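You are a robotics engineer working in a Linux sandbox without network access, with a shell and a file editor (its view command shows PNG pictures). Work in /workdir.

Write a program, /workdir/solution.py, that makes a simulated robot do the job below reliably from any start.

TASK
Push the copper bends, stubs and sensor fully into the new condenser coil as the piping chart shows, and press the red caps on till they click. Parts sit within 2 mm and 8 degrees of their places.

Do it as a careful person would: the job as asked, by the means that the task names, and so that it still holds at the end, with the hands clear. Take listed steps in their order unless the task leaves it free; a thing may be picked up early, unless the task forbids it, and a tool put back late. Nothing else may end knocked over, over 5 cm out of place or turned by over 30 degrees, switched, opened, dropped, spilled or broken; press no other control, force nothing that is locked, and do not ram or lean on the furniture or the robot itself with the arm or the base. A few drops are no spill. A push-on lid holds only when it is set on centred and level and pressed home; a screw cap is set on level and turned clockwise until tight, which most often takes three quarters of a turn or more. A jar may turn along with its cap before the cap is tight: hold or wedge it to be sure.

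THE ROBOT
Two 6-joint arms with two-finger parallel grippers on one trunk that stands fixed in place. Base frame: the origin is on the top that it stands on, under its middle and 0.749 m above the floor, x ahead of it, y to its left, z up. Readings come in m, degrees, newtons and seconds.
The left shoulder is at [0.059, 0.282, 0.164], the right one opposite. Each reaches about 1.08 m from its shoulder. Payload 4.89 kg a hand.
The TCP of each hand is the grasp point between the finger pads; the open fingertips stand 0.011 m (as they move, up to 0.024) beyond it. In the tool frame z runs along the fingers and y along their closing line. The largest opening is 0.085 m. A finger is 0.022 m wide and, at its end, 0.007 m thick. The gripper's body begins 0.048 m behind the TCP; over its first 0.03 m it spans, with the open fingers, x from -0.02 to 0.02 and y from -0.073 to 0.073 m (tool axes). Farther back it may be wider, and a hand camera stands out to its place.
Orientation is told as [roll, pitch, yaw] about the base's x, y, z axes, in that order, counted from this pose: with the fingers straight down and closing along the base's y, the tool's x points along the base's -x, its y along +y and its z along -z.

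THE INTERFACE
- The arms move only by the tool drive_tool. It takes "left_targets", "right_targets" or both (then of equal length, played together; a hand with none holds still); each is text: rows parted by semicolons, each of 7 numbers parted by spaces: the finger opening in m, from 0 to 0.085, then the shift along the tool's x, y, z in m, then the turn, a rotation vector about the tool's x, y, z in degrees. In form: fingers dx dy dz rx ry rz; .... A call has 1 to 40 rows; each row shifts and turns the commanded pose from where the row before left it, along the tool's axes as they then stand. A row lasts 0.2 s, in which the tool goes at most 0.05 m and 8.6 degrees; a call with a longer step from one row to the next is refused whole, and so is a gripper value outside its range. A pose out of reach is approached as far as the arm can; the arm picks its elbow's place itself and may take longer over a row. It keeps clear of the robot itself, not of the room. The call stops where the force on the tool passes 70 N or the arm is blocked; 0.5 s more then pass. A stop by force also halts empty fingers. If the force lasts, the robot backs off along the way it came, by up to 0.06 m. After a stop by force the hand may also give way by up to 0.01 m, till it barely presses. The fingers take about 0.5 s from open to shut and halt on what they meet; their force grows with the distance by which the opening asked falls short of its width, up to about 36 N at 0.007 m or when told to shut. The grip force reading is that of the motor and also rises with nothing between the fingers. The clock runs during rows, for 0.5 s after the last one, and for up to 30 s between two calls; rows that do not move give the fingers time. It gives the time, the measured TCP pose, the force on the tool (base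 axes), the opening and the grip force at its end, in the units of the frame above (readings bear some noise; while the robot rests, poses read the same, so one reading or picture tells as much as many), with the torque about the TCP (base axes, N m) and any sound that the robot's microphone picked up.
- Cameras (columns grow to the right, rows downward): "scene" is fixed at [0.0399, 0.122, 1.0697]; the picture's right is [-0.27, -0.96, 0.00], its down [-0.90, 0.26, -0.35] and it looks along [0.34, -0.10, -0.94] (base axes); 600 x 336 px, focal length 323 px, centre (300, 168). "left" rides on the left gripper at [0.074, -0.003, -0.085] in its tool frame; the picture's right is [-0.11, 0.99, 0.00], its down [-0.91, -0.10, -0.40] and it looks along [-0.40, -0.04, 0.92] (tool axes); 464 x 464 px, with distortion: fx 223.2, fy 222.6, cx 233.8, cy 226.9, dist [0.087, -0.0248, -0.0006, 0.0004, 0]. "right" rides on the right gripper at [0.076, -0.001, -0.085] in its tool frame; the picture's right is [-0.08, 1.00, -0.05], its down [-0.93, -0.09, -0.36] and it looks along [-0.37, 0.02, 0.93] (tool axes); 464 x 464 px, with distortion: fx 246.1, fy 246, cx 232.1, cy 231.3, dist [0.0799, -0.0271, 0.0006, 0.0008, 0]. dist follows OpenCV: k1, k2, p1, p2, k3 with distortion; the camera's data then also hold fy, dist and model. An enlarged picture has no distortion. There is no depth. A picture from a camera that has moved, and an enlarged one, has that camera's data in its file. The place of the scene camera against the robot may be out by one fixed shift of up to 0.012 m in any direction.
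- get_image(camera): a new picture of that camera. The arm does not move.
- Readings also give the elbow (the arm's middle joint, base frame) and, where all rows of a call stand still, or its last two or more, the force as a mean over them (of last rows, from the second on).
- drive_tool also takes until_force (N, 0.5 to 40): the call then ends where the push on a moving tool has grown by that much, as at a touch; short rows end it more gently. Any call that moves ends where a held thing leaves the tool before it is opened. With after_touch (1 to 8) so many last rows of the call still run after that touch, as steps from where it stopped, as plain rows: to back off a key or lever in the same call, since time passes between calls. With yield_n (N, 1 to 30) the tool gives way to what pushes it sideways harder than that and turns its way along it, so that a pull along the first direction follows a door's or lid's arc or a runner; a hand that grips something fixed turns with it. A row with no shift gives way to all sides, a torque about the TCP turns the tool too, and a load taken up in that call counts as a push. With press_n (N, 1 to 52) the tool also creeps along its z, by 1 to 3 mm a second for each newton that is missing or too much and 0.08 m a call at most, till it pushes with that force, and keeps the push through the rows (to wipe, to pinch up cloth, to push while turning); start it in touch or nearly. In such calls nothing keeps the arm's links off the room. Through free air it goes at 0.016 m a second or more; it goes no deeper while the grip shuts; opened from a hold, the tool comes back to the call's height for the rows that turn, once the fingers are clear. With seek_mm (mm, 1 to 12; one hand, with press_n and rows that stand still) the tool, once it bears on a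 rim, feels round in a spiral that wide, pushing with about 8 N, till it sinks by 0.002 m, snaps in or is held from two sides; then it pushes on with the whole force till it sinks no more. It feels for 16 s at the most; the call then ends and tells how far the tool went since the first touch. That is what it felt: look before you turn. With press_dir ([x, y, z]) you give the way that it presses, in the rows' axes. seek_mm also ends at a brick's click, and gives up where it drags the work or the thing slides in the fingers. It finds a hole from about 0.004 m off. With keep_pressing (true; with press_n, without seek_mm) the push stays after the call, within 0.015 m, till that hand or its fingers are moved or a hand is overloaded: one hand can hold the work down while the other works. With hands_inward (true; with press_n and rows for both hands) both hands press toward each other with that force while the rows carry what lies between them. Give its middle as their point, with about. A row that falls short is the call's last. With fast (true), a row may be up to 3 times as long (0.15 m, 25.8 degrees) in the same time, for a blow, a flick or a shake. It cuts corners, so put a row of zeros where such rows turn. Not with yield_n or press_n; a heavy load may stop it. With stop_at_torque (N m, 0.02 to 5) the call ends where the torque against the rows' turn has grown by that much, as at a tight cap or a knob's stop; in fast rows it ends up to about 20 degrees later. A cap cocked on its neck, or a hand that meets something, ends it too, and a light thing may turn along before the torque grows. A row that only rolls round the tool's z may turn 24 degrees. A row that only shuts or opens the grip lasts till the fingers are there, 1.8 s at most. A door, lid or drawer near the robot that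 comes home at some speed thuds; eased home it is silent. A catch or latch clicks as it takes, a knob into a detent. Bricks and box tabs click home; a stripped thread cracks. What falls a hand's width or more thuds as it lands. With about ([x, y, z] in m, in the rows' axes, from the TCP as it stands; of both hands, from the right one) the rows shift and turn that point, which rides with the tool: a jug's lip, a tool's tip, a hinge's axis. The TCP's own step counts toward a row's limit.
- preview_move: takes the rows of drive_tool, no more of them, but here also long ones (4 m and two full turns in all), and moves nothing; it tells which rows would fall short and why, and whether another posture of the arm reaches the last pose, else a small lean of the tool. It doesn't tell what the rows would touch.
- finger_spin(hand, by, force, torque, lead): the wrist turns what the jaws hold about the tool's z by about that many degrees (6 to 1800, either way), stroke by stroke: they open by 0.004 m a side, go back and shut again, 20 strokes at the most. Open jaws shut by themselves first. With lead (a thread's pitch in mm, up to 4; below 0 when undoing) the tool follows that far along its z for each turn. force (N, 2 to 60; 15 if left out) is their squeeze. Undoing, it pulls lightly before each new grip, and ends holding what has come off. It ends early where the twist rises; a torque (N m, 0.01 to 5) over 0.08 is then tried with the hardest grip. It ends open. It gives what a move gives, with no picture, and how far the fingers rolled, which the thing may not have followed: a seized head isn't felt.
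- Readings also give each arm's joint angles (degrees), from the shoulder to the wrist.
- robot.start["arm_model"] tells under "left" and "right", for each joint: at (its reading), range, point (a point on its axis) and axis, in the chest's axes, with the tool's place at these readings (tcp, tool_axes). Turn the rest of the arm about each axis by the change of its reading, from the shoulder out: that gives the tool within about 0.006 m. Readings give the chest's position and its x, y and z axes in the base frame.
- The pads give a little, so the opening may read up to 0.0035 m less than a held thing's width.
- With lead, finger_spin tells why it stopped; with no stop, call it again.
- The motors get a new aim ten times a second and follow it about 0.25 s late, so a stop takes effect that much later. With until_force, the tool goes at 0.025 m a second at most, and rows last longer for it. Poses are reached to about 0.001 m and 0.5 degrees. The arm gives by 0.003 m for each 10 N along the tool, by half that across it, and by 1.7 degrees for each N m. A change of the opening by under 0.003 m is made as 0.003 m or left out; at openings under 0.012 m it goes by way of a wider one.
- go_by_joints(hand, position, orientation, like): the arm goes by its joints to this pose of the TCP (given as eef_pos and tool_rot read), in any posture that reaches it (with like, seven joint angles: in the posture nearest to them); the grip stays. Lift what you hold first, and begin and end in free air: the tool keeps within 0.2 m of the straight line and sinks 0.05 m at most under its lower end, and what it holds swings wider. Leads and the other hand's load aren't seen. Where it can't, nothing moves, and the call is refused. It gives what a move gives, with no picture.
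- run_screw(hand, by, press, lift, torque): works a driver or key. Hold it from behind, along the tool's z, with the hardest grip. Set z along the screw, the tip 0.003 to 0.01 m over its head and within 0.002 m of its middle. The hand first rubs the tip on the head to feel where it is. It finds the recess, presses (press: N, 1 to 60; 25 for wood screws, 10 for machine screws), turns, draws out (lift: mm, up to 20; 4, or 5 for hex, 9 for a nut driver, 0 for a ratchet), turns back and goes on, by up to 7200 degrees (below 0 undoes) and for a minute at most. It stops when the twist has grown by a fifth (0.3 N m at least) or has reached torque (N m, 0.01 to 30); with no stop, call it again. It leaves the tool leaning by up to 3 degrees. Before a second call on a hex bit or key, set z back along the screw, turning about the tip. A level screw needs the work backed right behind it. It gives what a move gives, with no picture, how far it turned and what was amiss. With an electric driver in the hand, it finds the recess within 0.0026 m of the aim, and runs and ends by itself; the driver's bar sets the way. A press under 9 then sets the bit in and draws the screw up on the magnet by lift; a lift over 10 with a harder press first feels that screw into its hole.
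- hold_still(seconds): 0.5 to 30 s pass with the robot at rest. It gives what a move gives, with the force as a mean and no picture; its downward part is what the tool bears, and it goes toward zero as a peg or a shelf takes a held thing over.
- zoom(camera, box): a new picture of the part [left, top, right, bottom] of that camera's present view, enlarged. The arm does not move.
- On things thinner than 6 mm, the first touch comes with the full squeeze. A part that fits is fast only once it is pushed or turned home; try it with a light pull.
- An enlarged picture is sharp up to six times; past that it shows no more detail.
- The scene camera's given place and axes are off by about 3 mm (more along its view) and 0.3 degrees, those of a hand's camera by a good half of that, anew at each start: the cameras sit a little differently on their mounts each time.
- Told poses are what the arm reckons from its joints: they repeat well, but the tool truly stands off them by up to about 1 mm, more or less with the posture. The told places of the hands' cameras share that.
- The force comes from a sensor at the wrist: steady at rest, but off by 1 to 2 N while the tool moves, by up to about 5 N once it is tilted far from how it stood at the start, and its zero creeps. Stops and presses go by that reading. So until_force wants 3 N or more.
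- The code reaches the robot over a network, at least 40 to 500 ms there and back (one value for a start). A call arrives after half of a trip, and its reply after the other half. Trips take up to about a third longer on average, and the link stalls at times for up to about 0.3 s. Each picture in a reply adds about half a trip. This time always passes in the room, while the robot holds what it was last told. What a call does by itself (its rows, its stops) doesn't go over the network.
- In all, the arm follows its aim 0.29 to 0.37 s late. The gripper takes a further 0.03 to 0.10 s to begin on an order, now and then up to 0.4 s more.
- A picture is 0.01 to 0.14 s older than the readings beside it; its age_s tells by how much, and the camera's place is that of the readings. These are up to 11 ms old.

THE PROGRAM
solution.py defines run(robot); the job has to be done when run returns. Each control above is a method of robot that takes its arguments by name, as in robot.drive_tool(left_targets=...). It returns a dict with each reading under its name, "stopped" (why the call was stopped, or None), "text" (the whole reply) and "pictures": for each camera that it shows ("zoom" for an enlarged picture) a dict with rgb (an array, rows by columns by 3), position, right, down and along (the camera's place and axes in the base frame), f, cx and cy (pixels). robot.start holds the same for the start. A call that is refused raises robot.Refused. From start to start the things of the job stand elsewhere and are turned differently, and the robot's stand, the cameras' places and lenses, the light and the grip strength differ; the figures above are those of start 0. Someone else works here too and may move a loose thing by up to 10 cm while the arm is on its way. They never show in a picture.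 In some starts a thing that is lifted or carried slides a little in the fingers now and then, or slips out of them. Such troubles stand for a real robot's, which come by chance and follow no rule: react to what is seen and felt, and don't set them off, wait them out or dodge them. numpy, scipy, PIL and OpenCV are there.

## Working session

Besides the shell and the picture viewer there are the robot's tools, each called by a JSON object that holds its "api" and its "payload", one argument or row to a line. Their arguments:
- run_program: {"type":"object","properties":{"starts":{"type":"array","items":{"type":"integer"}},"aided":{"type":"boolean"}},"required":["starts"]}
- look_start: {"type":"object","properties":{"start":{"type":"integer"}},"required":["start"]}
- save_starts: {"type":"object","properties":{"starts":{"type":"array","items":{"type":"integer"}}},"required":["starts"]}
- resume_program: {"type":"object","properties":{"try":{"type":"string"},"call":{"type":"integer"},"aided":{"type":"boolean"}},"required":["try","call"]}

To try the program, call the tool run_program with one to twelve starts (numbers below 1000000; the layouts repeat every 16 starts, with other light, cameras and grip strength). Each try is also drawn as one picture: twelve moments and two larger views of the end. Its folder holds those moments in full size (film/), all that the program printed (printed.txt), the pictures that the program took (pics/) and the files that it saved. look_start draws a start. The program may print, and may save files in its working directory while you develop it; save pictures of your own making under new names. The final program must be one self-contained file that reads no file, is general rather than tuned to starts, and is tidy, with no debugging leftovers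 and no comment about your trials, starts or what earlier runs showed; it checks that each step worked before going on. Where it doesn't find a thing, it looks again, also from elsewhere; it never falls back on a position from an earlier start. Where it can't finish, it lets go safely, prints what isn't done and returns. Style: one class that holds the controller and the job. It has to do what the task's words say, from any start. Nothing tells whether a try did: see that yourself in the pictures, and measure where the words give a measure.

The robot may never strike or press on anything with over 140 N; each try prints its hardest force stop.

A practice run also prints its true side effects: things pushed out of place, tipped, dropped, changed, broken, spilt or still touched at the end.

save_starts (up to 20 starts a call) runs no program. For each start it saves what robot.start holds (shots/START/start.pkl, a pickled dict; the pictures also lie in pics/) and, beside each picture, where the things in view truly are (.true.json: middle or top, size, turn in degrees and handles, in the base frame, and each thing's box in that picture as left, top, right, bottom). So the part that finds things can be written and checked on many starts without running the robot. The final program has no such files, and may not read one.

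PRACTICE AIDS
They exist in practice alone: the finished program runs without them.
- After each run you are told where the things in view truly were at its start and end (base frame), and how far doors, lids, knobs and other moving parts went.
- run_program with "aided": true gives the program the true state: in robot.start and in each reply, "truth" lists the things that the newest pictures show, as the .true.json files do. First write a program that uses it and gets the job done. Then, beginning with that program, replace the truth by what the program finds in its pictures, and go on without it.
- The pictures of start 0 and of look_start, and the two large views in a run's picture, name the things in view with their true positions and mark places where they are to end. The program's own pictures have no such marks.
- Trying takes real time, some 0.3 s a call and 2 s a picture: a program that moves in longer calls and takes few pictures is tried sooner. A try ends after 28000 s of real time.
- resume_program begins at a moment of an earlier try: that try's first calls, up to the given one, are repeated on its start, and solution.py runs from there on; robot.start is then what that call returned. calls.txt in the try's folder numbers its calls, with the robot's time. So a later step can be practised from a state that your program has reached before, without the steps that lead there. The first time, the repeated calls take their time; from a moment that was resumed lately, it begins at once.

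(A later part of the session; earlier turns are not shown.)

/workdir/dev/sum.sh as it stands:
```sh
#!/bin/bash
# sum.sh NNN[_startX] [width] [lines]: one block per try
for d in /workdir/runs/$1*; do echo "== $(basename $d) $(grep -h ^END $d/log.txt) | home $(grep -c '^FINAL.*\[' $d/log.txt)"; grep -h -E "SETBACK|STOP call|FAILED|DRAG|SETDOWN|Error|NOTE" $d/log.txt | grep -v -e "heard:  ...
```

{"api": "run_program", "payload": {
  "starts": [40,41,44,46,47,59,48,51,52,53,58,62],
  "aided": true
}}

```text
start 40: the program ran to its end; ended at 1172 s after 585 calls; force stops 0; side effects: none; picture: runs/018_start40/film.png
truly, at the start (base frame, m): short return bend middle [0.603, 0.191, 0.018], turned 136.0 degrees; short return bend middle [0.438, -0.114, 0.018], turned -90.0 degrees; short return bend middle [0.518, 0.232, 0.018], turned 101.0 degrees; short return bend middle [0.246, 0.286, 0.018], turned -105.0 degrees; short return bend middle [0.276, -0.482, 0.018], turned -87.0 degrees; short return bend middle [0.323, -0.477, 0.018], turned -35.0 degrees; short return bend middle [0.498, -0.395, 0.018], turned -130.0 degrees; short return bend middle [0.409, -0.483, 0.018], turned 66.0 degrees; tall crossover bend middle [0.405, 0.241, 0.034], turned -93.0 degrees; necked liquid stub middle [0.433, -0.045, 0.021], turned -62.0 degrees; collared gas stub middle [0.471, -0.141, 0.024], turned -110.0 degrees; tall crossover bend middle [0.371, -0.368, 0.034], turned -93.0 degrees; necked liquid stub middle [0.479, -0.243, 0.021], turned -125.0 degrees; collared gas stub middle [0.418, -0.226, 0.024], turned -65.0 degrees; blue coil sensor middle [0.25, 0.016, 0.02], turned 58.0 degrees; red dust cap middle [0.571, 0.309, 0.008],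 turned -55.0 degrees
truly, at the end (base frame, m): short return bend middle [0.348, 0.017, 0.105], turned 147.0 degrees; short return bend middle [0.334, -0.232, 0.105], turned -33.0 degrees; short return bend middle [0.338, 0.073, 0.105], turned -93.0 degrees; short return bend middle [0.354, 0.111, 0.105], turned 147.0 degrees; short return bend middle [0.345, -0.03, 0.105], turned 27.0 degrees; short return bend middle [0.35, -0.195, 0.105], turned 87.0 degrees; short return bend middle [0.339, -0.139, 0.105], turned 147.0 degrees; short return bend middle [0.342, -0.092, 0.105], turned 27.0 degrees; tall crossover bend middle [0.349, 0.017, 0.113], turned -123.0 degrees; necked liquid stub middle [0.33, -0.068, 0.108], turned -125.0 degrees; collared gas stub middle [0.365, 0.071, 0.111], turned -114.0 degrees; tall crossover bend middle [0.339, -0.139, 0.113], turned -123.0 degrees; necked liquid stub middle [0.358, -0.054, 0.108], turned 171.0 degrees; collared gas stub middle [0.323, -0.193, 0.111], turned -70.0 degrees; blue coil sensor middle [0.301, -0.059, 0.093], turned 56.0 degrees; red dust cap middle [0.365, 0.071, 0.133], turned -60.0 degrees
All parts are pressed home.

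start 41: the program ran to its end; ended at 1054 s after 586 calls; force stops 0; side effects: none; picture: runs/018_start41/film.png
truly, at the start (base frame, m): short return bend middle [0.469, -0.039, 0.015], turned -47.0 degrees; short return bend middle [0.66, 0.095, 0.015], turned 73.0 degrees; short return bend middle [0.205, -0.071, 0.015], turned 167.0 degrees; short return bend middle [0.307, 0.266, 0.015], turned -135.0 degrees; short return bend middle [0.456, -0.253, 0.015], turned -35.0 degrees; short return bend middle [0.482, -0.311, 0.015], turned -10.0 degrees; short return bend middle [0.323, -0.557, 0.015], turned -3.0 degrees; short return bend middle [0.244, -0.293, 0.015], turned -158.0 degrees; tall crossover bend middle [0.415, 0.155, 0.031], turned -93.0 degrees; necked liquid stub middle [0.468, 0.223, 0.018], turned 7.0 degrees; collared gas stub middle [0.504, -0.112, 0.021], turned -179.0 degrees; tall crossover bend middle [0.381, -0.454, 0.031], turned -93.0 degrees; necked liquid stub middle [0.454, -0.178, 0.018], turned -93.0 degrees; collared gas stub middle [0.33, -0.448, 0.029], turned -17.0 degrees; blue coil sensor middle [0.413, -0.137, 0.017], turned 176.0 degrees; red dust cap middle [0.447, -0.099, 0.005], turned -128.0 degrees
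truly, at the end (base frame, m): short return bend middle [0.345, -0.314, 0.1], turned -33.0 degrees; short return bend middle [0.356, -0.116, 0.1], turned 27.0 degrees; short return bend middle [0.348, -0.017, 0.1], turned -93.0 degrees; short return bend middle [0.364, 0.021, 0.1], turned 147.0 degrees; short return bend middle [0.359, -0.071, 0.1], turned -33.0 degrees; short return bend middle [0.35, -0.223, 0.1], turned -33.0 degrees; short return bend middle [0.361, -0.277, 0.1], turned 87.0 degrees; short return bend middle [0.353, -0.177, 0.1], turned -153.0 degrees; tall crossover bend middle [0.359, -0.07, 0.108], turned -123.0 degrees; necked liquid stub middle [0.368, -0.14, 0.103], turned -56.0 degrees; collared gas stub middle [0.375, -0.018, 0.106], turned 178.0 degrees; tall crossover bend middle [0.35, -0.223, 0.108], turned -123.0 degrees; necked liquid stub middle [0.341, -0.154, 0.103], turned -53.0 degrees; collared gas stub middle [0.334, -0.276, 0.106], turned -25.0 degrees; blue coil sensor middle [0.313, -0.145, 0.088], turned -175.0 degrees; red dust cap middle [0.375, -0.018, 0.127], turned 94.0 degrees
All parts are pressed home.

start 44: the program ran to its end; ended at 1052 s after 586 calls; force stops 1, the hardest at 70 N; side effects: none; picture: runs/018_start44/film.png
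truly, at the start (base frame, m): short return bend middle [0.248, 0.199, 0.009], turned -19.0 degrees; short return bend middle [0.315, 0.347, 0.009], turned 81.0 degrees; short return bend middle [0.255, 0.024, 0.009], turned -62.0 degrees; short return bend middle [0.415, -0.037, 0.009], turned -131.0 degrees; short return bend middle [0.237, -0.188, 0.009], turned 12.0 degrees; short return bend middle [0.203, -0.348, 0.009], turned -109.0 degrees; short return bend middle [0.389, -0.452, 0.009], turned 14.0 degrees; tall crossover bend middle [0.402, 0.235, 0.025], turned -94.0 degrees; collared gas stub middle [0.24, 0.081, 0.016], turned 20.0 degrees; tall crossover bend middle [0.36, -0.374, 0.025], turned -94.0 degrees; necked liquid stub middle [0.479, -0.303, 0.013], turned -103.0 degrees; collared gas stub middle [0.43, -0.258, 0.016], turned 112.0 degrees; red dust cap middle [0.453, -0.1, 0.0], turned 22.0 degrees; red dust cap middle [0.435, -0.209, 0.0], turned -177.0 degrees; piping chart middle [0.611, -0.025, 0.12], turned -90.0 degrees; black test plug middle [0.444, 0.411, -0.002], turned 70.0 degrees
truly, at the end (base frame, m): short return bend middle [0.333, 0.063, 0.093], turned 86.0 degrees; short return bend middle [0.348, 0.1, 0.093], turned -34.0 degrees; short return bend middle [0.342, 0.009, 0.093], turned -34.0 degrees; short return bend middle [0.326, -0.232, 0.093], turned 146.0 degrees; short return bend middle [0.339, -0.036, 0.093], turned 26.0 degrees; short return bend middle [0.336, -0.096, 0.093], turned -154.0 degrees; short return bend middle [0.332, -0.142, 0.093], turned 146.0 degrees; short return bend middle [0.342, -0.196, 0.093], turned 86.0 degrees; tall crossover bend middle [0.343, 0.009, 0.102], turned -124.0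 degrees; necked liquid stub middle [0.351, -0.06, 0.097], turned 84.0 degrees; collared gas stub middle [0.359, 0.061, 0.1], turned 19.0 degrees; tall crossover bend middle [0.332, -0.142, 0.102], turned -124.0 degrees; necked liquid stub middle [0.324, -0.073, 0.097], turned -168.0 degrees; collared gas stub middle [0.316, -0.194, 0.1], turned 133.0 degrees; blue coil sensor middle [0.296, -0.064, 0.082], turned 89.0 degrees; red dust cap middle [0.359, 0.061, 0.121], turned -102.0 degrees
All parts are pressed home.

start 46: the program ran to its end; ended at 1043 s after 587 calls; force stops 1, the hardest at 70 N; side effects: none; picture: runs/018_start46/film.png
truly, at the start (base frame, m): short return bend middle [0.386, 0.22, 0.016], turned 128.0 degrees; short return bend middle [0.115, 0.06, 0.016], turned 5.0 degrees; short return bend middle [0.423, 0.04, 0.016], turned 126.0 degrees; short return bend middle [0.358, -0.018, 0.016], turned -120.0 degrees; short return bend middle [0.398, -0.407, 0.016], turned -79.0 degrees; short return bend middle [0.443, -0.557, 0.016], turned -91.0 degrees; short return bend middle [0.384, -0.093, 0.016], turned 124.0 degrees; short return bend middle [0.289, -0.584, 0.016], turned 19.0 degrees; tall crossover bend middle [0.26, 0.145, 0.032], turned -87.0 degrees; necked liquid stub middle [0.395, 0.109, 0.019], turned -167.0 degrees; collared gas stub middle [0.131, -0.037, 0.022], turned -107.0 degrees; necked liquid stub middle [0.329, -0.344, 0.019], turned -6.0 degrees; blue coil sensor middle [0.285, 0.039, 0.018], turned 121.0 degrees; red dust cap middle [0.335, -0.124, 0.005], turned -26.0 degrees; red dust cap middle [0.341, -0.183, 0.005], turned 14.0 degrees; piping chart middle [0.521, -0.203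, 0.126], turned -85.0 degrees
truly, at the end (base frame, m): short return bend middle [0.224, 0.01, 0.103], turned 153.0 degrees; short return bend middle [0.213, -0.029, 0.103], turned -87.0 degrees; short return bend middle [0.229, -0.083, 0.103], turned 153.0 degrees; short return bend middle [0.256, -0.294, 0.103], turned 93.0 degrees; short return bend middle [0.236, -0.193, 0.103], turned 33.0 degrees; short return bend middle [0.239, -0.24, 0.103], turned -27.0 degrees; short return bend middle [0.232, -0.131, 0.103], turned -147.0 degrees; short return bend middle [0.244, -0.334, 0.103], turned -27.0 degrees; tall crossover bend middle [0.23, -0.083, 0.111], turned 63.0 degrees; necked liquid stub middle [0.221, -0.17, 0.106], turned -135.0 degrees; collared gas stub middle [0.229, -0.296, 0.109], turned -100.0 degrees; tall crossover bend middle [0.239, -0.24, 0.111], turned 63.0 degrees; necked liquid stub middle [0.247, -0.153, 0.106], turned -63.0 degrees; collared gas stub middle [0.24, -0.028, 0.109], turned 138.0 degrees; blue coil sensor middle [0.192, -0.165, 0.091], turned 127.0 degrees; red dust cap middle [0.24, -0.028, 0.131], turned 37.0 degrees
All parts are pressed home.

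start 47: the program ran to its end; ended at 1335 s after 701 calls; force stops 0; side effects: none; picture: runs/018_start47/film.png
truly, at the start (base frame, m): short return bend middle [0.2, 0.138, 0.017], turned 37.0 degrees; short return bend middle [0.459, 0.201, 0.017], turned -145.0 degrees; short return bend middle [0.206, 0.429, 0.017], turned 19.0 degrees; short return bend middle [0.495, 0.267, 0.017], turned -148.0 degrees; short return bend middle [0.308, -0.419, 0.017], turned 37.0 degrees; short return bend middle [0.249, -0.324, 0.017], turned -29.0 degrees; short return bend middle [0.373, -0.423, 0.017], turned 155.0 degrees; short return bend middle [0.564, -0.359, 0.017], turned -179.0 degrees; tall crossover bend middle [0.346, 0.32, 0.033], turned -84.0 degrees; collared gas stub middle [0.208, 0.277, 0.023], turned 172.0 degrees; tall crossover bend middle [0.414, -0.286, 0.033], turned -84.0 degrees; necked liquid stub middle [0.445, -0.382, 0.02], turned -38.0 degrees; collared gas stub middle [0.459, -0.037, 0.023], turned -59.0 degrees; blue coil sensor middle [0.491, 0.128, 0.019], turned 26.0 degrees; red dust cap middle [0.252, 0.03, 0.006], turned 109.0 degrees; red dust cap middle [0.436, 0.011, 0.006], turned -62.0 degrees
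truly, at the end (base frame, m): short return bend middle [0.332, 0.043, 0.104], turned 36.0 degrees; short return bend middle [0.327, 0.09, 0.104], turned 156.0 degrees; short return bend middle [0.316, 0.184, 0.104], turned -24.0 degrees; short return bend middle [0.307, 0.144, 0.104], turned 96.0 degrees; short return bend middle [0.339, -0.019, 0.104], turned 36.0 degrees; short return bend middle [0.355, -0.159, 0.104], turned -24.0 degrees; short return bend middle [0.344, -0.065, 0.104], turned 156.0 degrees; short return bend middle [0.364, -0.119, 0.104], turned 96.0 degrees; tall crossover bend middle [0.327, 0.09, 0.112], turned -114.0 degrees; necked liquid stub middle [0.348, 0.022, 0.107], turned 170.0 degrees; collared gas stub middle [0.334, 0.146, 0.11], turned 130.0 degrees; tall crossover bend middle [0.344, -0.066, 0.112], turned 66.0 degrees; necked liquid stub middle [0.323, 0.003, 0.107], turned -79.0 degrees; collared gas stub middle [0.337, -0.121, 0.11], turned -49.0 degrees; blue coil sensor middle [0.294, 0.008, 0.092], turned 12.0 degrees; red dust cap middle [0.337, -0.121, 0.132], turned 107.0 degrees
All parts are pressed home.

start 59: the program ran to its end; ended at 1054 s after 589 calls; force stops 0; side effects: none; picture: runs/018_start59/film.png
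truly, at the start (base frame, m): short return bend middle [0.342, 0.142, 0.012], turned -9.0 degrees; short return bend middle [0.248, 0.151, 0.012], turned 155.0 degrees; short return bend middle [0.525, 0.02, 0.012], turned -163.0 degrees; short return bend middle [0.405, -0.197, 0.012], turned -6.0 degrees; short return bend middle [0.28, -0.729, 0.012], turned 39.0 degrees; short return bend middle [0.455, -0.404, 0.012], turned -104.0 degrees; short return bend middle [0.211, -0.334, 0.012], turned 104.0 degrees; short return bend middle [0.32, -0.507, 0.012], turned 155.0 degrees; tall crossover bend middle [0.383, 0.017, 0.028], turned -96.0 degrees; necked liquid stub middle [0.437, -0.101, 0.015], turned -61.0 degrees; collared gas stub middle [0.396, -0.245, 0.018], turned -148.0 degrees; tall crossover bend middle [0.324, -0.59, 0.028], turned -96.0 degrees; necked liquid stub middle [0.168, -0.672, 0.015], turned -171.0 degrees; collared gas stub middle [0.464, -0.578, 0.018], turned -30.0 degrees; blue coil sensor middle [0.386, -0.353, 0.014], turned -62.0 degrees; red dust cap middle [0.236, -0.148, 0.002], turned -50.0 degrees
truly, at the end (base frame, m): short return bend middle [0.326, -0.111, 0.099], turned -36.0 degrees; short return bend middle [0.309, -0.149, 0.099], turned -96.0 degrees; short return bend middle [0.293, -0.454, 0.099], turned 144.0 degrees; short return bend middle [0.306, -0.314, 0.099], turned -156.0 degrees; short return bend middle [0.312, -0.251, 0.099], turned 24.0 degrees; short return bend middle [0.31, -0.416, 0.099], turned -96.0 degrees; short return bend middle [0.317, -0.204, 0.099], turned 144.0 degrees; short return bend middle [0.301, -0.36, 0.099], turned 144.0 degrees; tall crossover bend middle [0.317,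 -0.205, 0.107], turned -126.0 degrees; necked liquid stub middle [0.295, -0.289, 0.102], turned -96.0 degrees; collared gas stub middle [0.283, -0.414, 0.105], turned -168.0 degrees; tall crossover bend middle [0.301, -0.361, 0.107], turned -126.0 degrees; necked liquid stub middle [0.323, -0.276, 0.102], turned 179.0 degrees; collared gas stub middle [0.336, -0.151, 0.105], turned -38.0 degrees; blue coil sensor middle [0.267, -0.279, 0.087], turned -112.0 degrees; red dust cap middle [0.336, -0.151, 0.127], turned -25.0 degrees
All parts are pressed home.

start 48: the program ran to its end; ended at 1694 s after 875 calls; force stops 0; side effects: none; picture: runs/018_start48/film.png
truly, at the start (base frame, m): short return bend middle [0.48, 0.374, 0.01], turned -121.0 degrees; short return bend middle [0.541, 0.283, 0.01], turned 82.0 degrees; short return bend middle [0.208, 0.332, 0.01], turned 121.0 degrees; short return bend middle [0.413, 0.41, 0.01], turned 75.0 degrees; short return bend middle [0.439, -0.16, 0.01], turned -117.0 degrees; short return bend middle [0.436, -0.428, 0.01], turned -75.0 degrees; short return bend middle [0.198, -0.427, 0.01], turned 73.0 degrees; short return bend middle [0.482, -0.335, 0.01], turned 116.0 degrees; tall crossover bend middle [0.374, 0.302, 0.026], turned -93.0 degrees; necked liquid stub middle [0.24, 0.064, 0.014], turned -95.0 degrees; collared gas stub middle [0.444, 0.158, 0.017], turned -113.0 degrees; tall crossover bend middle [0.353, -0.319, 0.026], turned -92.0 degrees; necked liquid stub middle [0.366, -0.396, 0.014], turned -8.0 degrees; collared gas stub middle [0.343, -0.43, 0.017], turned -91.0 degrees; blue coil sensor middle [0.379, 0.061, 0.012], turned 63.0 degrees; red dust cap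 middle [0.239, -0.09, 0.0], turned -61.0 degrees
truly, at the end (base frame, m): short return bend middle [0.325, 0.159, 0.096], turned 148.0 degrees; short return bend middle [0.31, 0.12, 0.096], turned 88.0 degrees; short return bend middle [0.321, 0.065, 0.096], turned 148.0 degrees; short return bend middle [0.32, 0.019, 0.096], turned 28.0 degrees; short return bend middle [0.313, -0.183, 0.096], turned 148.0 degrees; short return bend middle [0.328, -0.145, 0.096], turned 88.0 degrees; short return bend middle [0.316, -0.09, 0.096], turned 148.0 degrees; short return bend middle [0.318, -0.044, 0.096], turned -152.0 degrees; tall crossover bend middle [0.322, 0.065, 0.105], turned -122.0 degrees; necked liquid stub middle [0.333, -0.005, 0.1], turned -69.0 degrees; collared gas stub middle [0.337, 0.119, 0.103], turned -114.0 degrees; tall crossover bend middle [0.316, -0.09, 0.105], turned -122.0 degrees; necked liquid stub middle [0.305, -0.02, 0.1], turned -53.0 degrees; collared gas stub middle [0.301, -0.144, 0.103], turned -100.0 degrees; blue coil sensor middle [0.379, 0.061, 0.012], turned 63.0 degrees; red dust cap middle [0.301, -0.144, 0.124], turned -66.0 degrees
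Not done: sensor at the well

start 51: the program ran to its end; ended at 986 s after 585 calls; force stops 0; side effects: none; picture: runs/018_start51/film.png
truly, at the start (base frame, m): short return bend middle [0.457, 0.25, 0.012], turned -68.0 degrees; short return bend middle [0.247, -0.001, 0.012], turned -75.0 degrees; short return bend middle [0.429, -0.023, 0.012], turned -111.0 degrees; short return bend middle [0.563, 0.105, 0.012], turned -26.0 degrees; short return bend middle [0.238, -0.089, 0.012], turned -62.0 degrees; short return bend middle [0.424, -0.199, 0.012], turned -122.0 degrees; short return bend middle [0.441, -0.297, 0.012], turned -159.0 degrees; short return bend middle [0.563, -0.503, 0.012], turned -155.0 degrees; tall crossover bend middle [0.403, 0.142, 0.029], turned -95.0 degrees; necked liquid stub middle [0.32, 0.241, 0.016], turned 140.0 degrees; collared gas stub middle [0.44, -0.127, 0.019], turned -156.0 degrees; tall crossover bend middle [0.352, -0.466, 0.029], turned -95.0 degrees; necked liquid stub middle [0.201, -0.256, 0.016], turned 70.0 degrees; collared gas stub middle [0.238, -0.299, 0.019], turned -110.0 degrees; blue coil sensor middle [0.496, -0.091, 0.014], turned -180.0 degrees; red dust cap middle [0.504, 0.046, 0.002], turned -63.0 degrees
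truly, at the end (base frame, m): short return bend middle [0.347, 0.014, 0.1], turned -35.0 degrees; short return bend middle [0.331, -0.024, 0.1], turned 85.0 degrees; short return bend middle [0.34, -0.08, 0.1], turned 145.0 degrees; short return bend middle [0.318, -0.331, 0.1], turned -35.0 degrees; short return bend middle [0.336, -0.127, 0.1], turned 25.0 degrees; short return bend middle [0.33, -0.19, 0.1], turned -155.0 degrees; short return bend middle [0.326, -0.237, 0.1], turned 145.0 degrees; short return bend middle [0.335, -0.293, 0.1], turned -95.0 degrees; tall crossover bend middle [0.34, -0.08, 0.108], turned -125.0 degrees; necked liquid stub middle [0.347, -0.152, 0.104], turned 170.0 degrees; collared gas stub middle [0.308, -0.291, 0.106], turned -162.0 degrees; tall crossover bend middle [0.326, -0.237, 0.108], turned -125.0 degrees; necked liquid stub middle [0.319, -0.165, 0.104], turned 109.0 degrees; collared gas stub middle [0.358, -0.026, 0.106], turned -42.0 degrees; blue coil sensor middle [0.29, -0.156, 0.088], turned 174.0 degrees; red dust cap middle [0.358, -0.026, 0.128], turned -66.0 degrees
All parts are pressed home.

start 52: the program ran to its end; ended at 1285 s after 618 calls; force stops 0; side effects: none; picture: runs/018_start52/film.png
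truly, at the start (base frame, m): short return bend middle [0.34, 0.39, 0.012], turned 124.0 degrees; short return bend middle [0.217, 0.176, -0.001], turned 99.0 degrees; short return bend middle [0.221, 0.237, 0.012], turned -62.0 degrees; short return bend middle [0.395, 0.061, 0.012], turned -9.0 degrees; short return bend middle [0.409, -0.035, 0.012], turned 88.0 degrees; short return bend middle [0.399, -0.414, 0.012], turned -131.0 degrees; short return bend middle [0.357, -0.024, 0.012], turned -75.0 degrees; short return bend middle [0.139, -0.291, 0.012], turned -130.0 degrees; tall crossover bend middle [0.355, 0.285, 0.027], turned -95.0 degrees; necked liquid stub middle [0.226, 0.408, 0.015], turned 118.0 degrees; collared gas stub middle [0.445, 0.127, 0.018], turned -36.0 degrees; tall crossover bend middle [0.304, -0.323, 0.027], turned -95.0 degrees; necked liquid stub middle [0.238, -0.443, 0.015], turned -111.0 degrees; collared gas stub middle [0.187, -0.049, 0.018], turned -29.0 degrees; blue coil sensor middle [0.359, -0.135, 0.014], turned -81.0 degrees; red dust cap middle [0.359, -0.172, 0.002], turned -64.0 degrees
truly, at the end (base frame, m): short return bend middle [0.301, 0.149, 0.095], turned 145.0 degrees; short return bend middle [0.28, -0.09, 0.095], turned -35.0 degrees; short return bend middle [0.285, 0.113, 0.095], turned 85.0 degrees; short return bend middle [0.293, 0.06, 0.095], turned -35.0 degrees; short return bend middle [0.284, -0.045, 0.095], turned 25.0 degrees; short return bend middle [0.289, -0.144, 0.095], turned -95.0 degrees; short return bend middle [0.289, 0.015, 0.095], turned -155.0 degrees; short return bend middle [0.273, -0.179, 0.095], turned 145.0 degrees; tall crossover bend middle [0.293, 0.06, 0.103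], turned -125.0 degrees; necked liquid stub middle [0.3, -0.009, 0.098], turned 65.0 degrees; collared gas stub middle [0.31, 0.111, 0.101], turned -43.0 degrees; tall crossover bend middle [0.28, -0.09, 0.103], turned -125.0 degrees; necked liquid stub middle [0.273, -0.022, 0.098], turned -68.0 degrees; collared gas stub middle [0.263, -0.141, 0.101], turned -35.0 degrees; blue coil sensor middle [0.246, -0.012, 0.084], turned -131.0 degrees; red dust cap middle [0.263, -0.141, 0.122], turned 156.0 degrees
All parts are pressed home.

start 53: the program ran to its end; ended at 1266 s after 632 calls; force stops 1, the hardest at 70 N; side effects: none; picture: runs/018_start53/film.png
truly, at the start (base frame, m): short return bend middle [0.461, 0.008, 0.019], turned -64.0 degrees; short return bend middle [0.358, 0.323, 0.019], turned -152.0 degrees; short return bend middle [0.188, -0.043, 0.019], turned 149.0 degrees; short return bend middle [0.45, -0.103, 0.019], turned 99.0 degrees; short return bend middle [0.406, -0.178, 0.019], turned -131.0 degrees; short return bend middle [0.46, -0.357, 0.019], turned -128.0 degrees; short return bend middle [0.222, -0.145, 0.006], turned -69.0 degrees; short return bend middle [0.178, -0.323, 0.019], turned 78.0 degrees; tall crossover bend middle [0.37, 0.217, 0.035], turned -92.0 degrees; tall crossover bend middle [0.341, -0.387, 0.035], turned -94.0 degrees; piping chart middle [0.585, -0.189, 0.123], turned -92.0 degrees; black test plug middle [0.414, 0.4, 0.007], turned 65.0 degrees
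truly, at the end (base frame, m): short return bend middle [0.319, 0.073, 0.105], turned -33.0 degrees; short return bend middle [0.314, -0.02, 0.105], turned 147.0 degrees; short return bend middle [0.302, -0.269, 0.105], turned 147.0 degrees; short return bend middle [0.312, -0.067, 0.105], turned -153.0 degrees; short return bend middle [0.307, -0.176, 0.105], turned 147.0 degrees; short return bend middle [0.318, -0.231, 0.105], turned -93.0 degrees; short return bend middle [0.304, 0.035, 0.105], turned -93.0 degrees; short return bend middle [0.309, -0.13, 0.105], turned 27.0 degrees; tall crossover bend middle [0.315, -0.02, 0.114], turned -123.0 degrees; necked liquid stub middle [0.325, -0.091, 0.109], turned 23.0 degrees; collared gas stub middle [0.291, -0.23, 0.112], turned 5.0 degrees; tall crossover bend middle [0.307, -0.176, 0.114], turned -123.0 degrees; necked liquid stub middle [0.297, -0.105, 0.109], turned 34.0 degrees; blue coil sensor middle [0.268, -0.096, 0.094], turned 25.0 degrees; red dust cap middle [0.291, -0.23, 0.133], turned 29.0 degrees; piping chart middle [0.585, -0.189, 0.123], turned -92.0 degrees
All parts are pressed home.

start 58: the program ran to its end; ended at 1260 s after 641 calls; force stops 1, the hardest at 70 N; side effects: none; picture: runs/018_start58/film.png
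truly, at the start (base frame, m): short return bend middle [0.451, 0.28, 0.014], turned 93.0 degrees; short return bend middle [0.508, 0.159, 0.014], turned -53.0 degrees; short return bend middle [0.35, 0.272, 0.014], turned -65.0 degrees; short return bend middle [0.422, -0.036, 0.014], turned -13.0 degrees; short return bend middle [0.228, -0.192, 0.014], turned -154.0 degrees; short return bend middle [0.455, -0.209, 0.014], turned -118.0 degrees; short return bend middle [0.385, -0.295, 0.001], turned 84.0 degrees; tall crossover bend middle [0.394, 0.162, 0.03], turned -94.0 degrees; necked liquid stub middle [0.414, 0.256, 0.017], turned -122.0 degrees; collared gas stub middle [0.465, 0.03, 0.02], turned -80.0 degrees; tall crossover bend middle [0.348, -0.453, 0.03], turned -94.0 degrees; necked liquid stub middle [0.427, -0.28, 0.017], turned 42.0 degrees; red dust cap middle [0.221, -0.271, 0.004], turned 121.0 degrees; red dust cap middle [0.443, -0.14, 0.004], turned -54.0 degrees; piping chart middle [0.582, -0.109, 0.128], turned -93.0 degrees; black test plug middle [0.434, 0.349, 0.002], turned 79.0 degrees
truly, at the end (base frame, m): short return bend middle [0.332, -0.068, 0.099], turned 146.0 degrees; short return bend middle [0.323, -0.014, 0.099], turned 86.0 degrees; short return bend middle [0.338, 0.023, 0.099], turned -34.0 degrees; short return bend middle [0.314, -0.313, 0.099], turned -34.0 degrees; short return bend middle [0.324, -0.176, 0.099], turned -154.0 degrees; short return bend middle [0.33, -0.277, 0.099], turned -94.0 degrees; short return bend middle [0.329, -0.115, 0.099], turned 26.0 degrees; short return bend middle [0.321, -0.222, 0.099], turned -34.0 degrees; tall crossover bend middle [0.332, -0.068, 0.107], turned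 -124.0 degrees; necked liquid stub middle [0.34, -0.138, 0.103], turned -103.0 degrees; collared gas stub middle [0.304, -0.274, 0.106], turned -87.0 degrees; tall crossover bend middle [0.321, -0.222, 0.107], turned -124.0 degrees; necked liquid stub middle [0.313, -0.152, 0.103], turned -22.0 degrees; collared gas stub middle [0.349, -0.016, 0.106], turned 109.0 degrees; blue coil sensor middle [0.285, -0.143, 0.088], turned 142.0 degrees; red dust cap middle [0.349, -0.016, 0.127], turned -169.0 degrees
All parts are pressed home.

start 62: the program ran to its end; ended at 1010 s after 589 calls; force stops 0; side effects: none; picture: runs/018_start62/film.png
truly, at the start (base frame, m): short return bend middle [0.387, 0.22, 0.016], turned 128.0 degrees; short return bend middle [0.423, 0.039, 0.016], turned 126.0 degrees; short return bend middle [0.358, -0.019, 0.016], turned -120.0 degrees; short return bend middle [0.398, -0.407, 0.016], turned -80.0 degrees; short return bend middle [0.443, -0.557, 0.016], turned -91.0 degrees; short return bend middle [0.384, -0.093, 0.016], turned 124.0 degrees; short return bend middle [0.289, -0.584, 0.016], turned 19.0 degrees; tall crossover bend middle [0.261, 0.145, 0.032], turned -87.0 degrees; necked liquid stub middle [0.395, 0.109, 0.019], turned -167.0 degrees; tall crossover bend middle [0.296, -0.464, 0.032], turned -87.0 degrees; necked liquid stub middle [0.329, -0.344, 0.019], turned -6.0 degrees; collared gas stub middle [0.279, -0.211, 0.03], turned 134.0 degrees; red dust cap middle [0.335, -0.124, 0.005], turned -26.0 degrees; red dust cap middle [0.341, -0.183, 0.005], turned 14.0 degrees; piping chart middle [0.521, -0.203, 0.126], turned -85.0 degrees
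truly, at the end (base frame, m): short return bend middle [0.224, 0.01, 0.103], turned 153.0 degrees; short return bend middle [0.213, -0.029, 0.103], turned -87.0 degrees; short return bend middle [0.229, -0.084, 0.103], turned 153.0 degrees; short return bend middle [0.256, -0.294, 0.103], turned 93.0 degrees; short return bend middle [0.236, -0.193, 0.103], turned 33.0 degrees; short return bend middle [0.239, -0.24, 0.103], turned 153.0 degrees; short return bend middle [0.232, -0.131, 0.103], turned -146.0 degrees; short return bend middle [0.245, -0.334, 0.103], turned -27.0 degrees; tall crossover bend middle [0.23, -0.083, 0.111], turned 63.0 degrees; necked liquid stub middle [0.221, -0.17, 0.106], turned 154.0 degrees; collared gas stub middle [0.228, -0.296, 0.109], turned -107.0 degrees; tall crossover bend middle [0.239, -0.24, 0.111], turned -117.0 degrees; necked liquid stub middle [0.247, -0.153, 0.106], turned 17.0 degrees; collared gas stub middle [0.24, -0.028, 0.109], turned 138.0 degrees; blue coil sensor middle [0.192, -0.165, 0.091], turned 127.0 degrees; red dust cap middle [0.228, -0.296, 0.131], turned -39.0 degrees
All parts are pressed home.
```

```bash
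cd /workdir/dev; ./sum.sh 018_start48 200 120; ls ../runs | tail -20
```

```text
== 018_start48 END 16 calls 868 pics 254 t 1684.7 real 1698 cpu 277 | home 16
what looked like a sensor is none on a closer look call 492 [examine]
what looked like a sensor is none on a closer look call 524 [examine]
what looked like a sensor is none on a closer look call 534 [examine]
the tall bend is gone on a closer look call 573 [examine]
what looked like a cap is none on a closer look call 613 [examine]
what looked like a cap is none on a closer look call 621 [examine]
what looked like a cap is none on a closer look call 630 [examine]
what looked like a collared stub is none on a closer look call 636 [examine]
 NOTE call 637 [left hand out of reach, approached as far as the arm can: row 6 (row 6: the arm would meet the other arm; short by 0.024 m and 5.0 degrees)]
the left hand was held up call 639 [examine, travel, go]
what looked like a sensor is none on a closer look call 670 [examine]
what looked like a sensor is none on a closer look call 701 [examine]
the right hand has no clear way call 705 [examine, travel]
what looked like a sensor is none on a closer look call 712 [examine]
what looked like a cap is none on a closer look call 757 [examine]
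what looked like a necked stub is none on a closer look call 765 [examine]
what looked like a cap is none on a closer look call 773 [examine]
what looked like a sensor is none on a closer look call 804 [examine]
017_start35
017_start36
017_start37
017_start38
017_start39
017_start42
017_start43
017_start45
018_start40
018_start41
018_start44
018_start46
018_start47
018_start48
018_start51
018_start52
018_start53
018_start58
018_start59
018_start62
```

```bash
cd /workdir/dev; wc main.py; grep -n "^def \|    def \|^class " main.py
```

```text
 1786 10947 93440 main.py
113:def pose(shift=(0, 0, 0), turn=(0, 0, 0)):
121:def turn_of(frame):
125:def raised(frame, height):
129:def downward(position, yaw=0.0, pitch=0.0):
134:def apply(frame, points):
138:def unit(vectors):
142:def grid(*axes):
146:def lattice(*axes):
151:def boxes(corners, radius=0.0):
158:def rod(start, end, radius, half_width=0.0):
168:def moved(frame, solids):
173:def padded(solids, margin):
177:def distances(points, solids):
186:def spacing(frame, spheres, solids):
191:def crossed(eye, rays, solids):
203:def balls(solids):
214:def fingertip(gap):
219:def finger_solids(gap):
227:def hand_solids(gap):
241:def hand_balls(gap):
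245:def joints_for(hand, tool):
266:def arm_frames(hand, joints):
277:def link_solids():
288:def link_balls():
292:def pan_limit(hand, solids):
301:def parking(hand, limit):
308:def trunk():
316:def arm_base(hand):
321:def shape(kind, scale):
351:def holds(kind, scale):
369:def loose_part(kind, frame, quality):
374:def alike(grip, other):
378:def signature(kind, frame):
384:def varied(guesses):
395:def project(view, points, camera=None):
404:def rays_of(view, pixels):
412:def pixels_per_metre(view, point):
416:def sample(image, pixels):
423:def blurred(image, sigma):
427:def ramp(values, low, high):
431:def disc(radius):
435:def shown(view, solids):
443:def silhouette(rings, border):
453:class CoilFitter:
456:    def __init__(self, robot):
484:    def shape(self, kind):
487:    def screens(self):
504:    def low_fixtures(self):
510:    def bench(self):
513:    def obstacles(self, but=None):
517:    def arm_solids(self, hand):
523:    def clearance(self, hand, tool, gap, solids, floor=-0.001, load=None):
542:    def load(self, hand):
549:    def sweep(hand, start, end):
557:    def effort(start, end):
560:    def route(self, hand, goal, detours=0):
568:        def clear(tool):
593:    def tool(self, hand):
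598:    def stands_at(self, hand, goal):
602:    def drive(self, hand, rows, **options):
615:    def settle(self, hand, goal):
625:    def follow(self, hand, way, step=0.048, **options):
644:    def go(self, hand, *way, **options):
648:    def back_off(self, hand, height, step=0.02):
656:    def travel(self, hand, goal, onward=()):
668:    def park(self, hand):
676:    def set_gap(self, hand, gap):
684:    def force(self, hand):
687:    def press(self, hand, force):
703:    def feel_down(self, hand, goal, force):
708:    def easiest(self, hand, choices, gap, room, test=None):
720:    def visit(self, hand, frame, yaw=0.0, pitch=0.0):
735:    def view_of(self, hand, picture):
744:    def look(self, hand, point=None, radius=0.06):
756:    def mark_colours(view, point, backdrop):
768:    def mark_parts(self, view, point, backdrop):
773:        def shaped(image, operation, radius):
790:    def colour_map(view, colour):
796:    def bench_warmth(self, views):
803:    def look_down(self, hand, point, radius=None):
811:    def vantage(self, hand, point, earlier):
827:        def free(tool):
837:    def spot_coil(view):
866:    def rim_points(coil, radius):
874:    def rim_edges(self, view, camera, coil, radius, reach):
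892:    def fit_coil(self, views, coil, rim_height=None):
900:        def misses(trial, edges):
916:    def place_coil(self, hand, coil):
922:    def find_coil(self):
933:    def calibrate(self, hand, coil):
950:    def touch_coil(self, hand):
965:    def locate_chart(self, view):
972:        def pixels(places, boards):
984:        def mismatch(boards, image):
999:    def decode_chart(colours_at):
1001:        def tints(places):
1008:        def read(places):
1021:    def read_chart(self):
1040:    def add_slot(self, kind, label, mouth, yaw=0.0):
1044:    def seat(self, hand, slot):
1048:    def open_slots(self, kind):
1050:        def under(low, high):
1059:    def laid(self, kind, rotation):
1064:    def stances(self, kind, step=15):
1070:    def match(self, guesses, shifts, views):
1095:    def outline(self, kind, frame, view):
1105:    def edges(self, kind, frame, view, reach):
1120:    def refine(self, kind, frame, views, spread):
1124:        def changed(amounts):
1139:    def agreement(self, kind, frame, views):
1152:    def sharpness(self, kind, frame, views):
1158:    def fits(self, guesses, shifts, views, spread):
1167:    def resting_guesses(self, point, reach, leaning=False):
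1177:    def fit_resting(self, point, views):
1181:        def merit(fit):
1195:    def cap_vote(self, cap, view):
1204:    def find_parts(self, views):
1228:    def sight(self, point, views):
1243:    def rub_out(self, part, view):
1249:    def middle(self, part):
1252:    def survey(self):
1266:    def examine(self, hand, part):
1283:    def missing(self, message):
1288:    def look_at_held(self, hand):
1305:    def fit_held(self, views):
1314:    def measure_held(self, hand):
1343:    def grips(self, kind, frame):
1364:    def way_out(choice):
1370:    def room(self, choice, solids, need=LEAST_ROOM):
1379:    def eased(self, grip, kind, solids):
1385:        def altered(amounts):
1392:        def crowding(amounts):
1401:    def tight_grips(self, kind, grips, solids):
1409:    def cheapest(self, choices, solids, need=LEAST_ROOM, usable=None):
1421:    def placings(self, grip, targets, lean):
1434:    def way_in(self, search, grip, need=LEAST_ROOM):
1440:    def free_spots(self, solids):
1450:    def leading_on(self, search, choices, need, key, onward):
1452:        def usable(choice):
1460:    def way_down(self, search, grip, moves, need=LEAST_ROOM):
1473:        def onward(rest):
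1479:    def way_up(self, search, grips, moves, need=LEAST_ROOM):
1481:        def onward(grip):
1489:    def searches(self, kind, solids):
1495:    def plan_grip(self, part):
1506:    def plan_drag(self, part):
1510:        def crowding(shift):
1532:    def spans(self, hand, width):
1535:    def check_grip(self):
1546:    def pick(self, part, grip):
1571:        def lift(shift):
1574:        def ease(shift):
1581:    def drag(self, part):
1595:    def let_go(self, hand, gap, height):
1600:    def set_down(self, rest):
1608:    def insert(self, placing):
1614:        def push(force):
1636:    def press_home(self, hand, slot):
1643:        def has_room_below(tool):
1665:    def present_grip(self):
1668:    def handle(self, part, kinds):
1691:    def put_aside(self):
1700:    def recover(self):
1710:    def prepare(self):
1721:    def attempt(self, step, *arguments):
1729:    def failures(self, place):
1732:    def next_step(self, kinds, thorough):
1752:    def do_stage(self, kinds):
1771:    def run(self):
1785:def run(robot):
```

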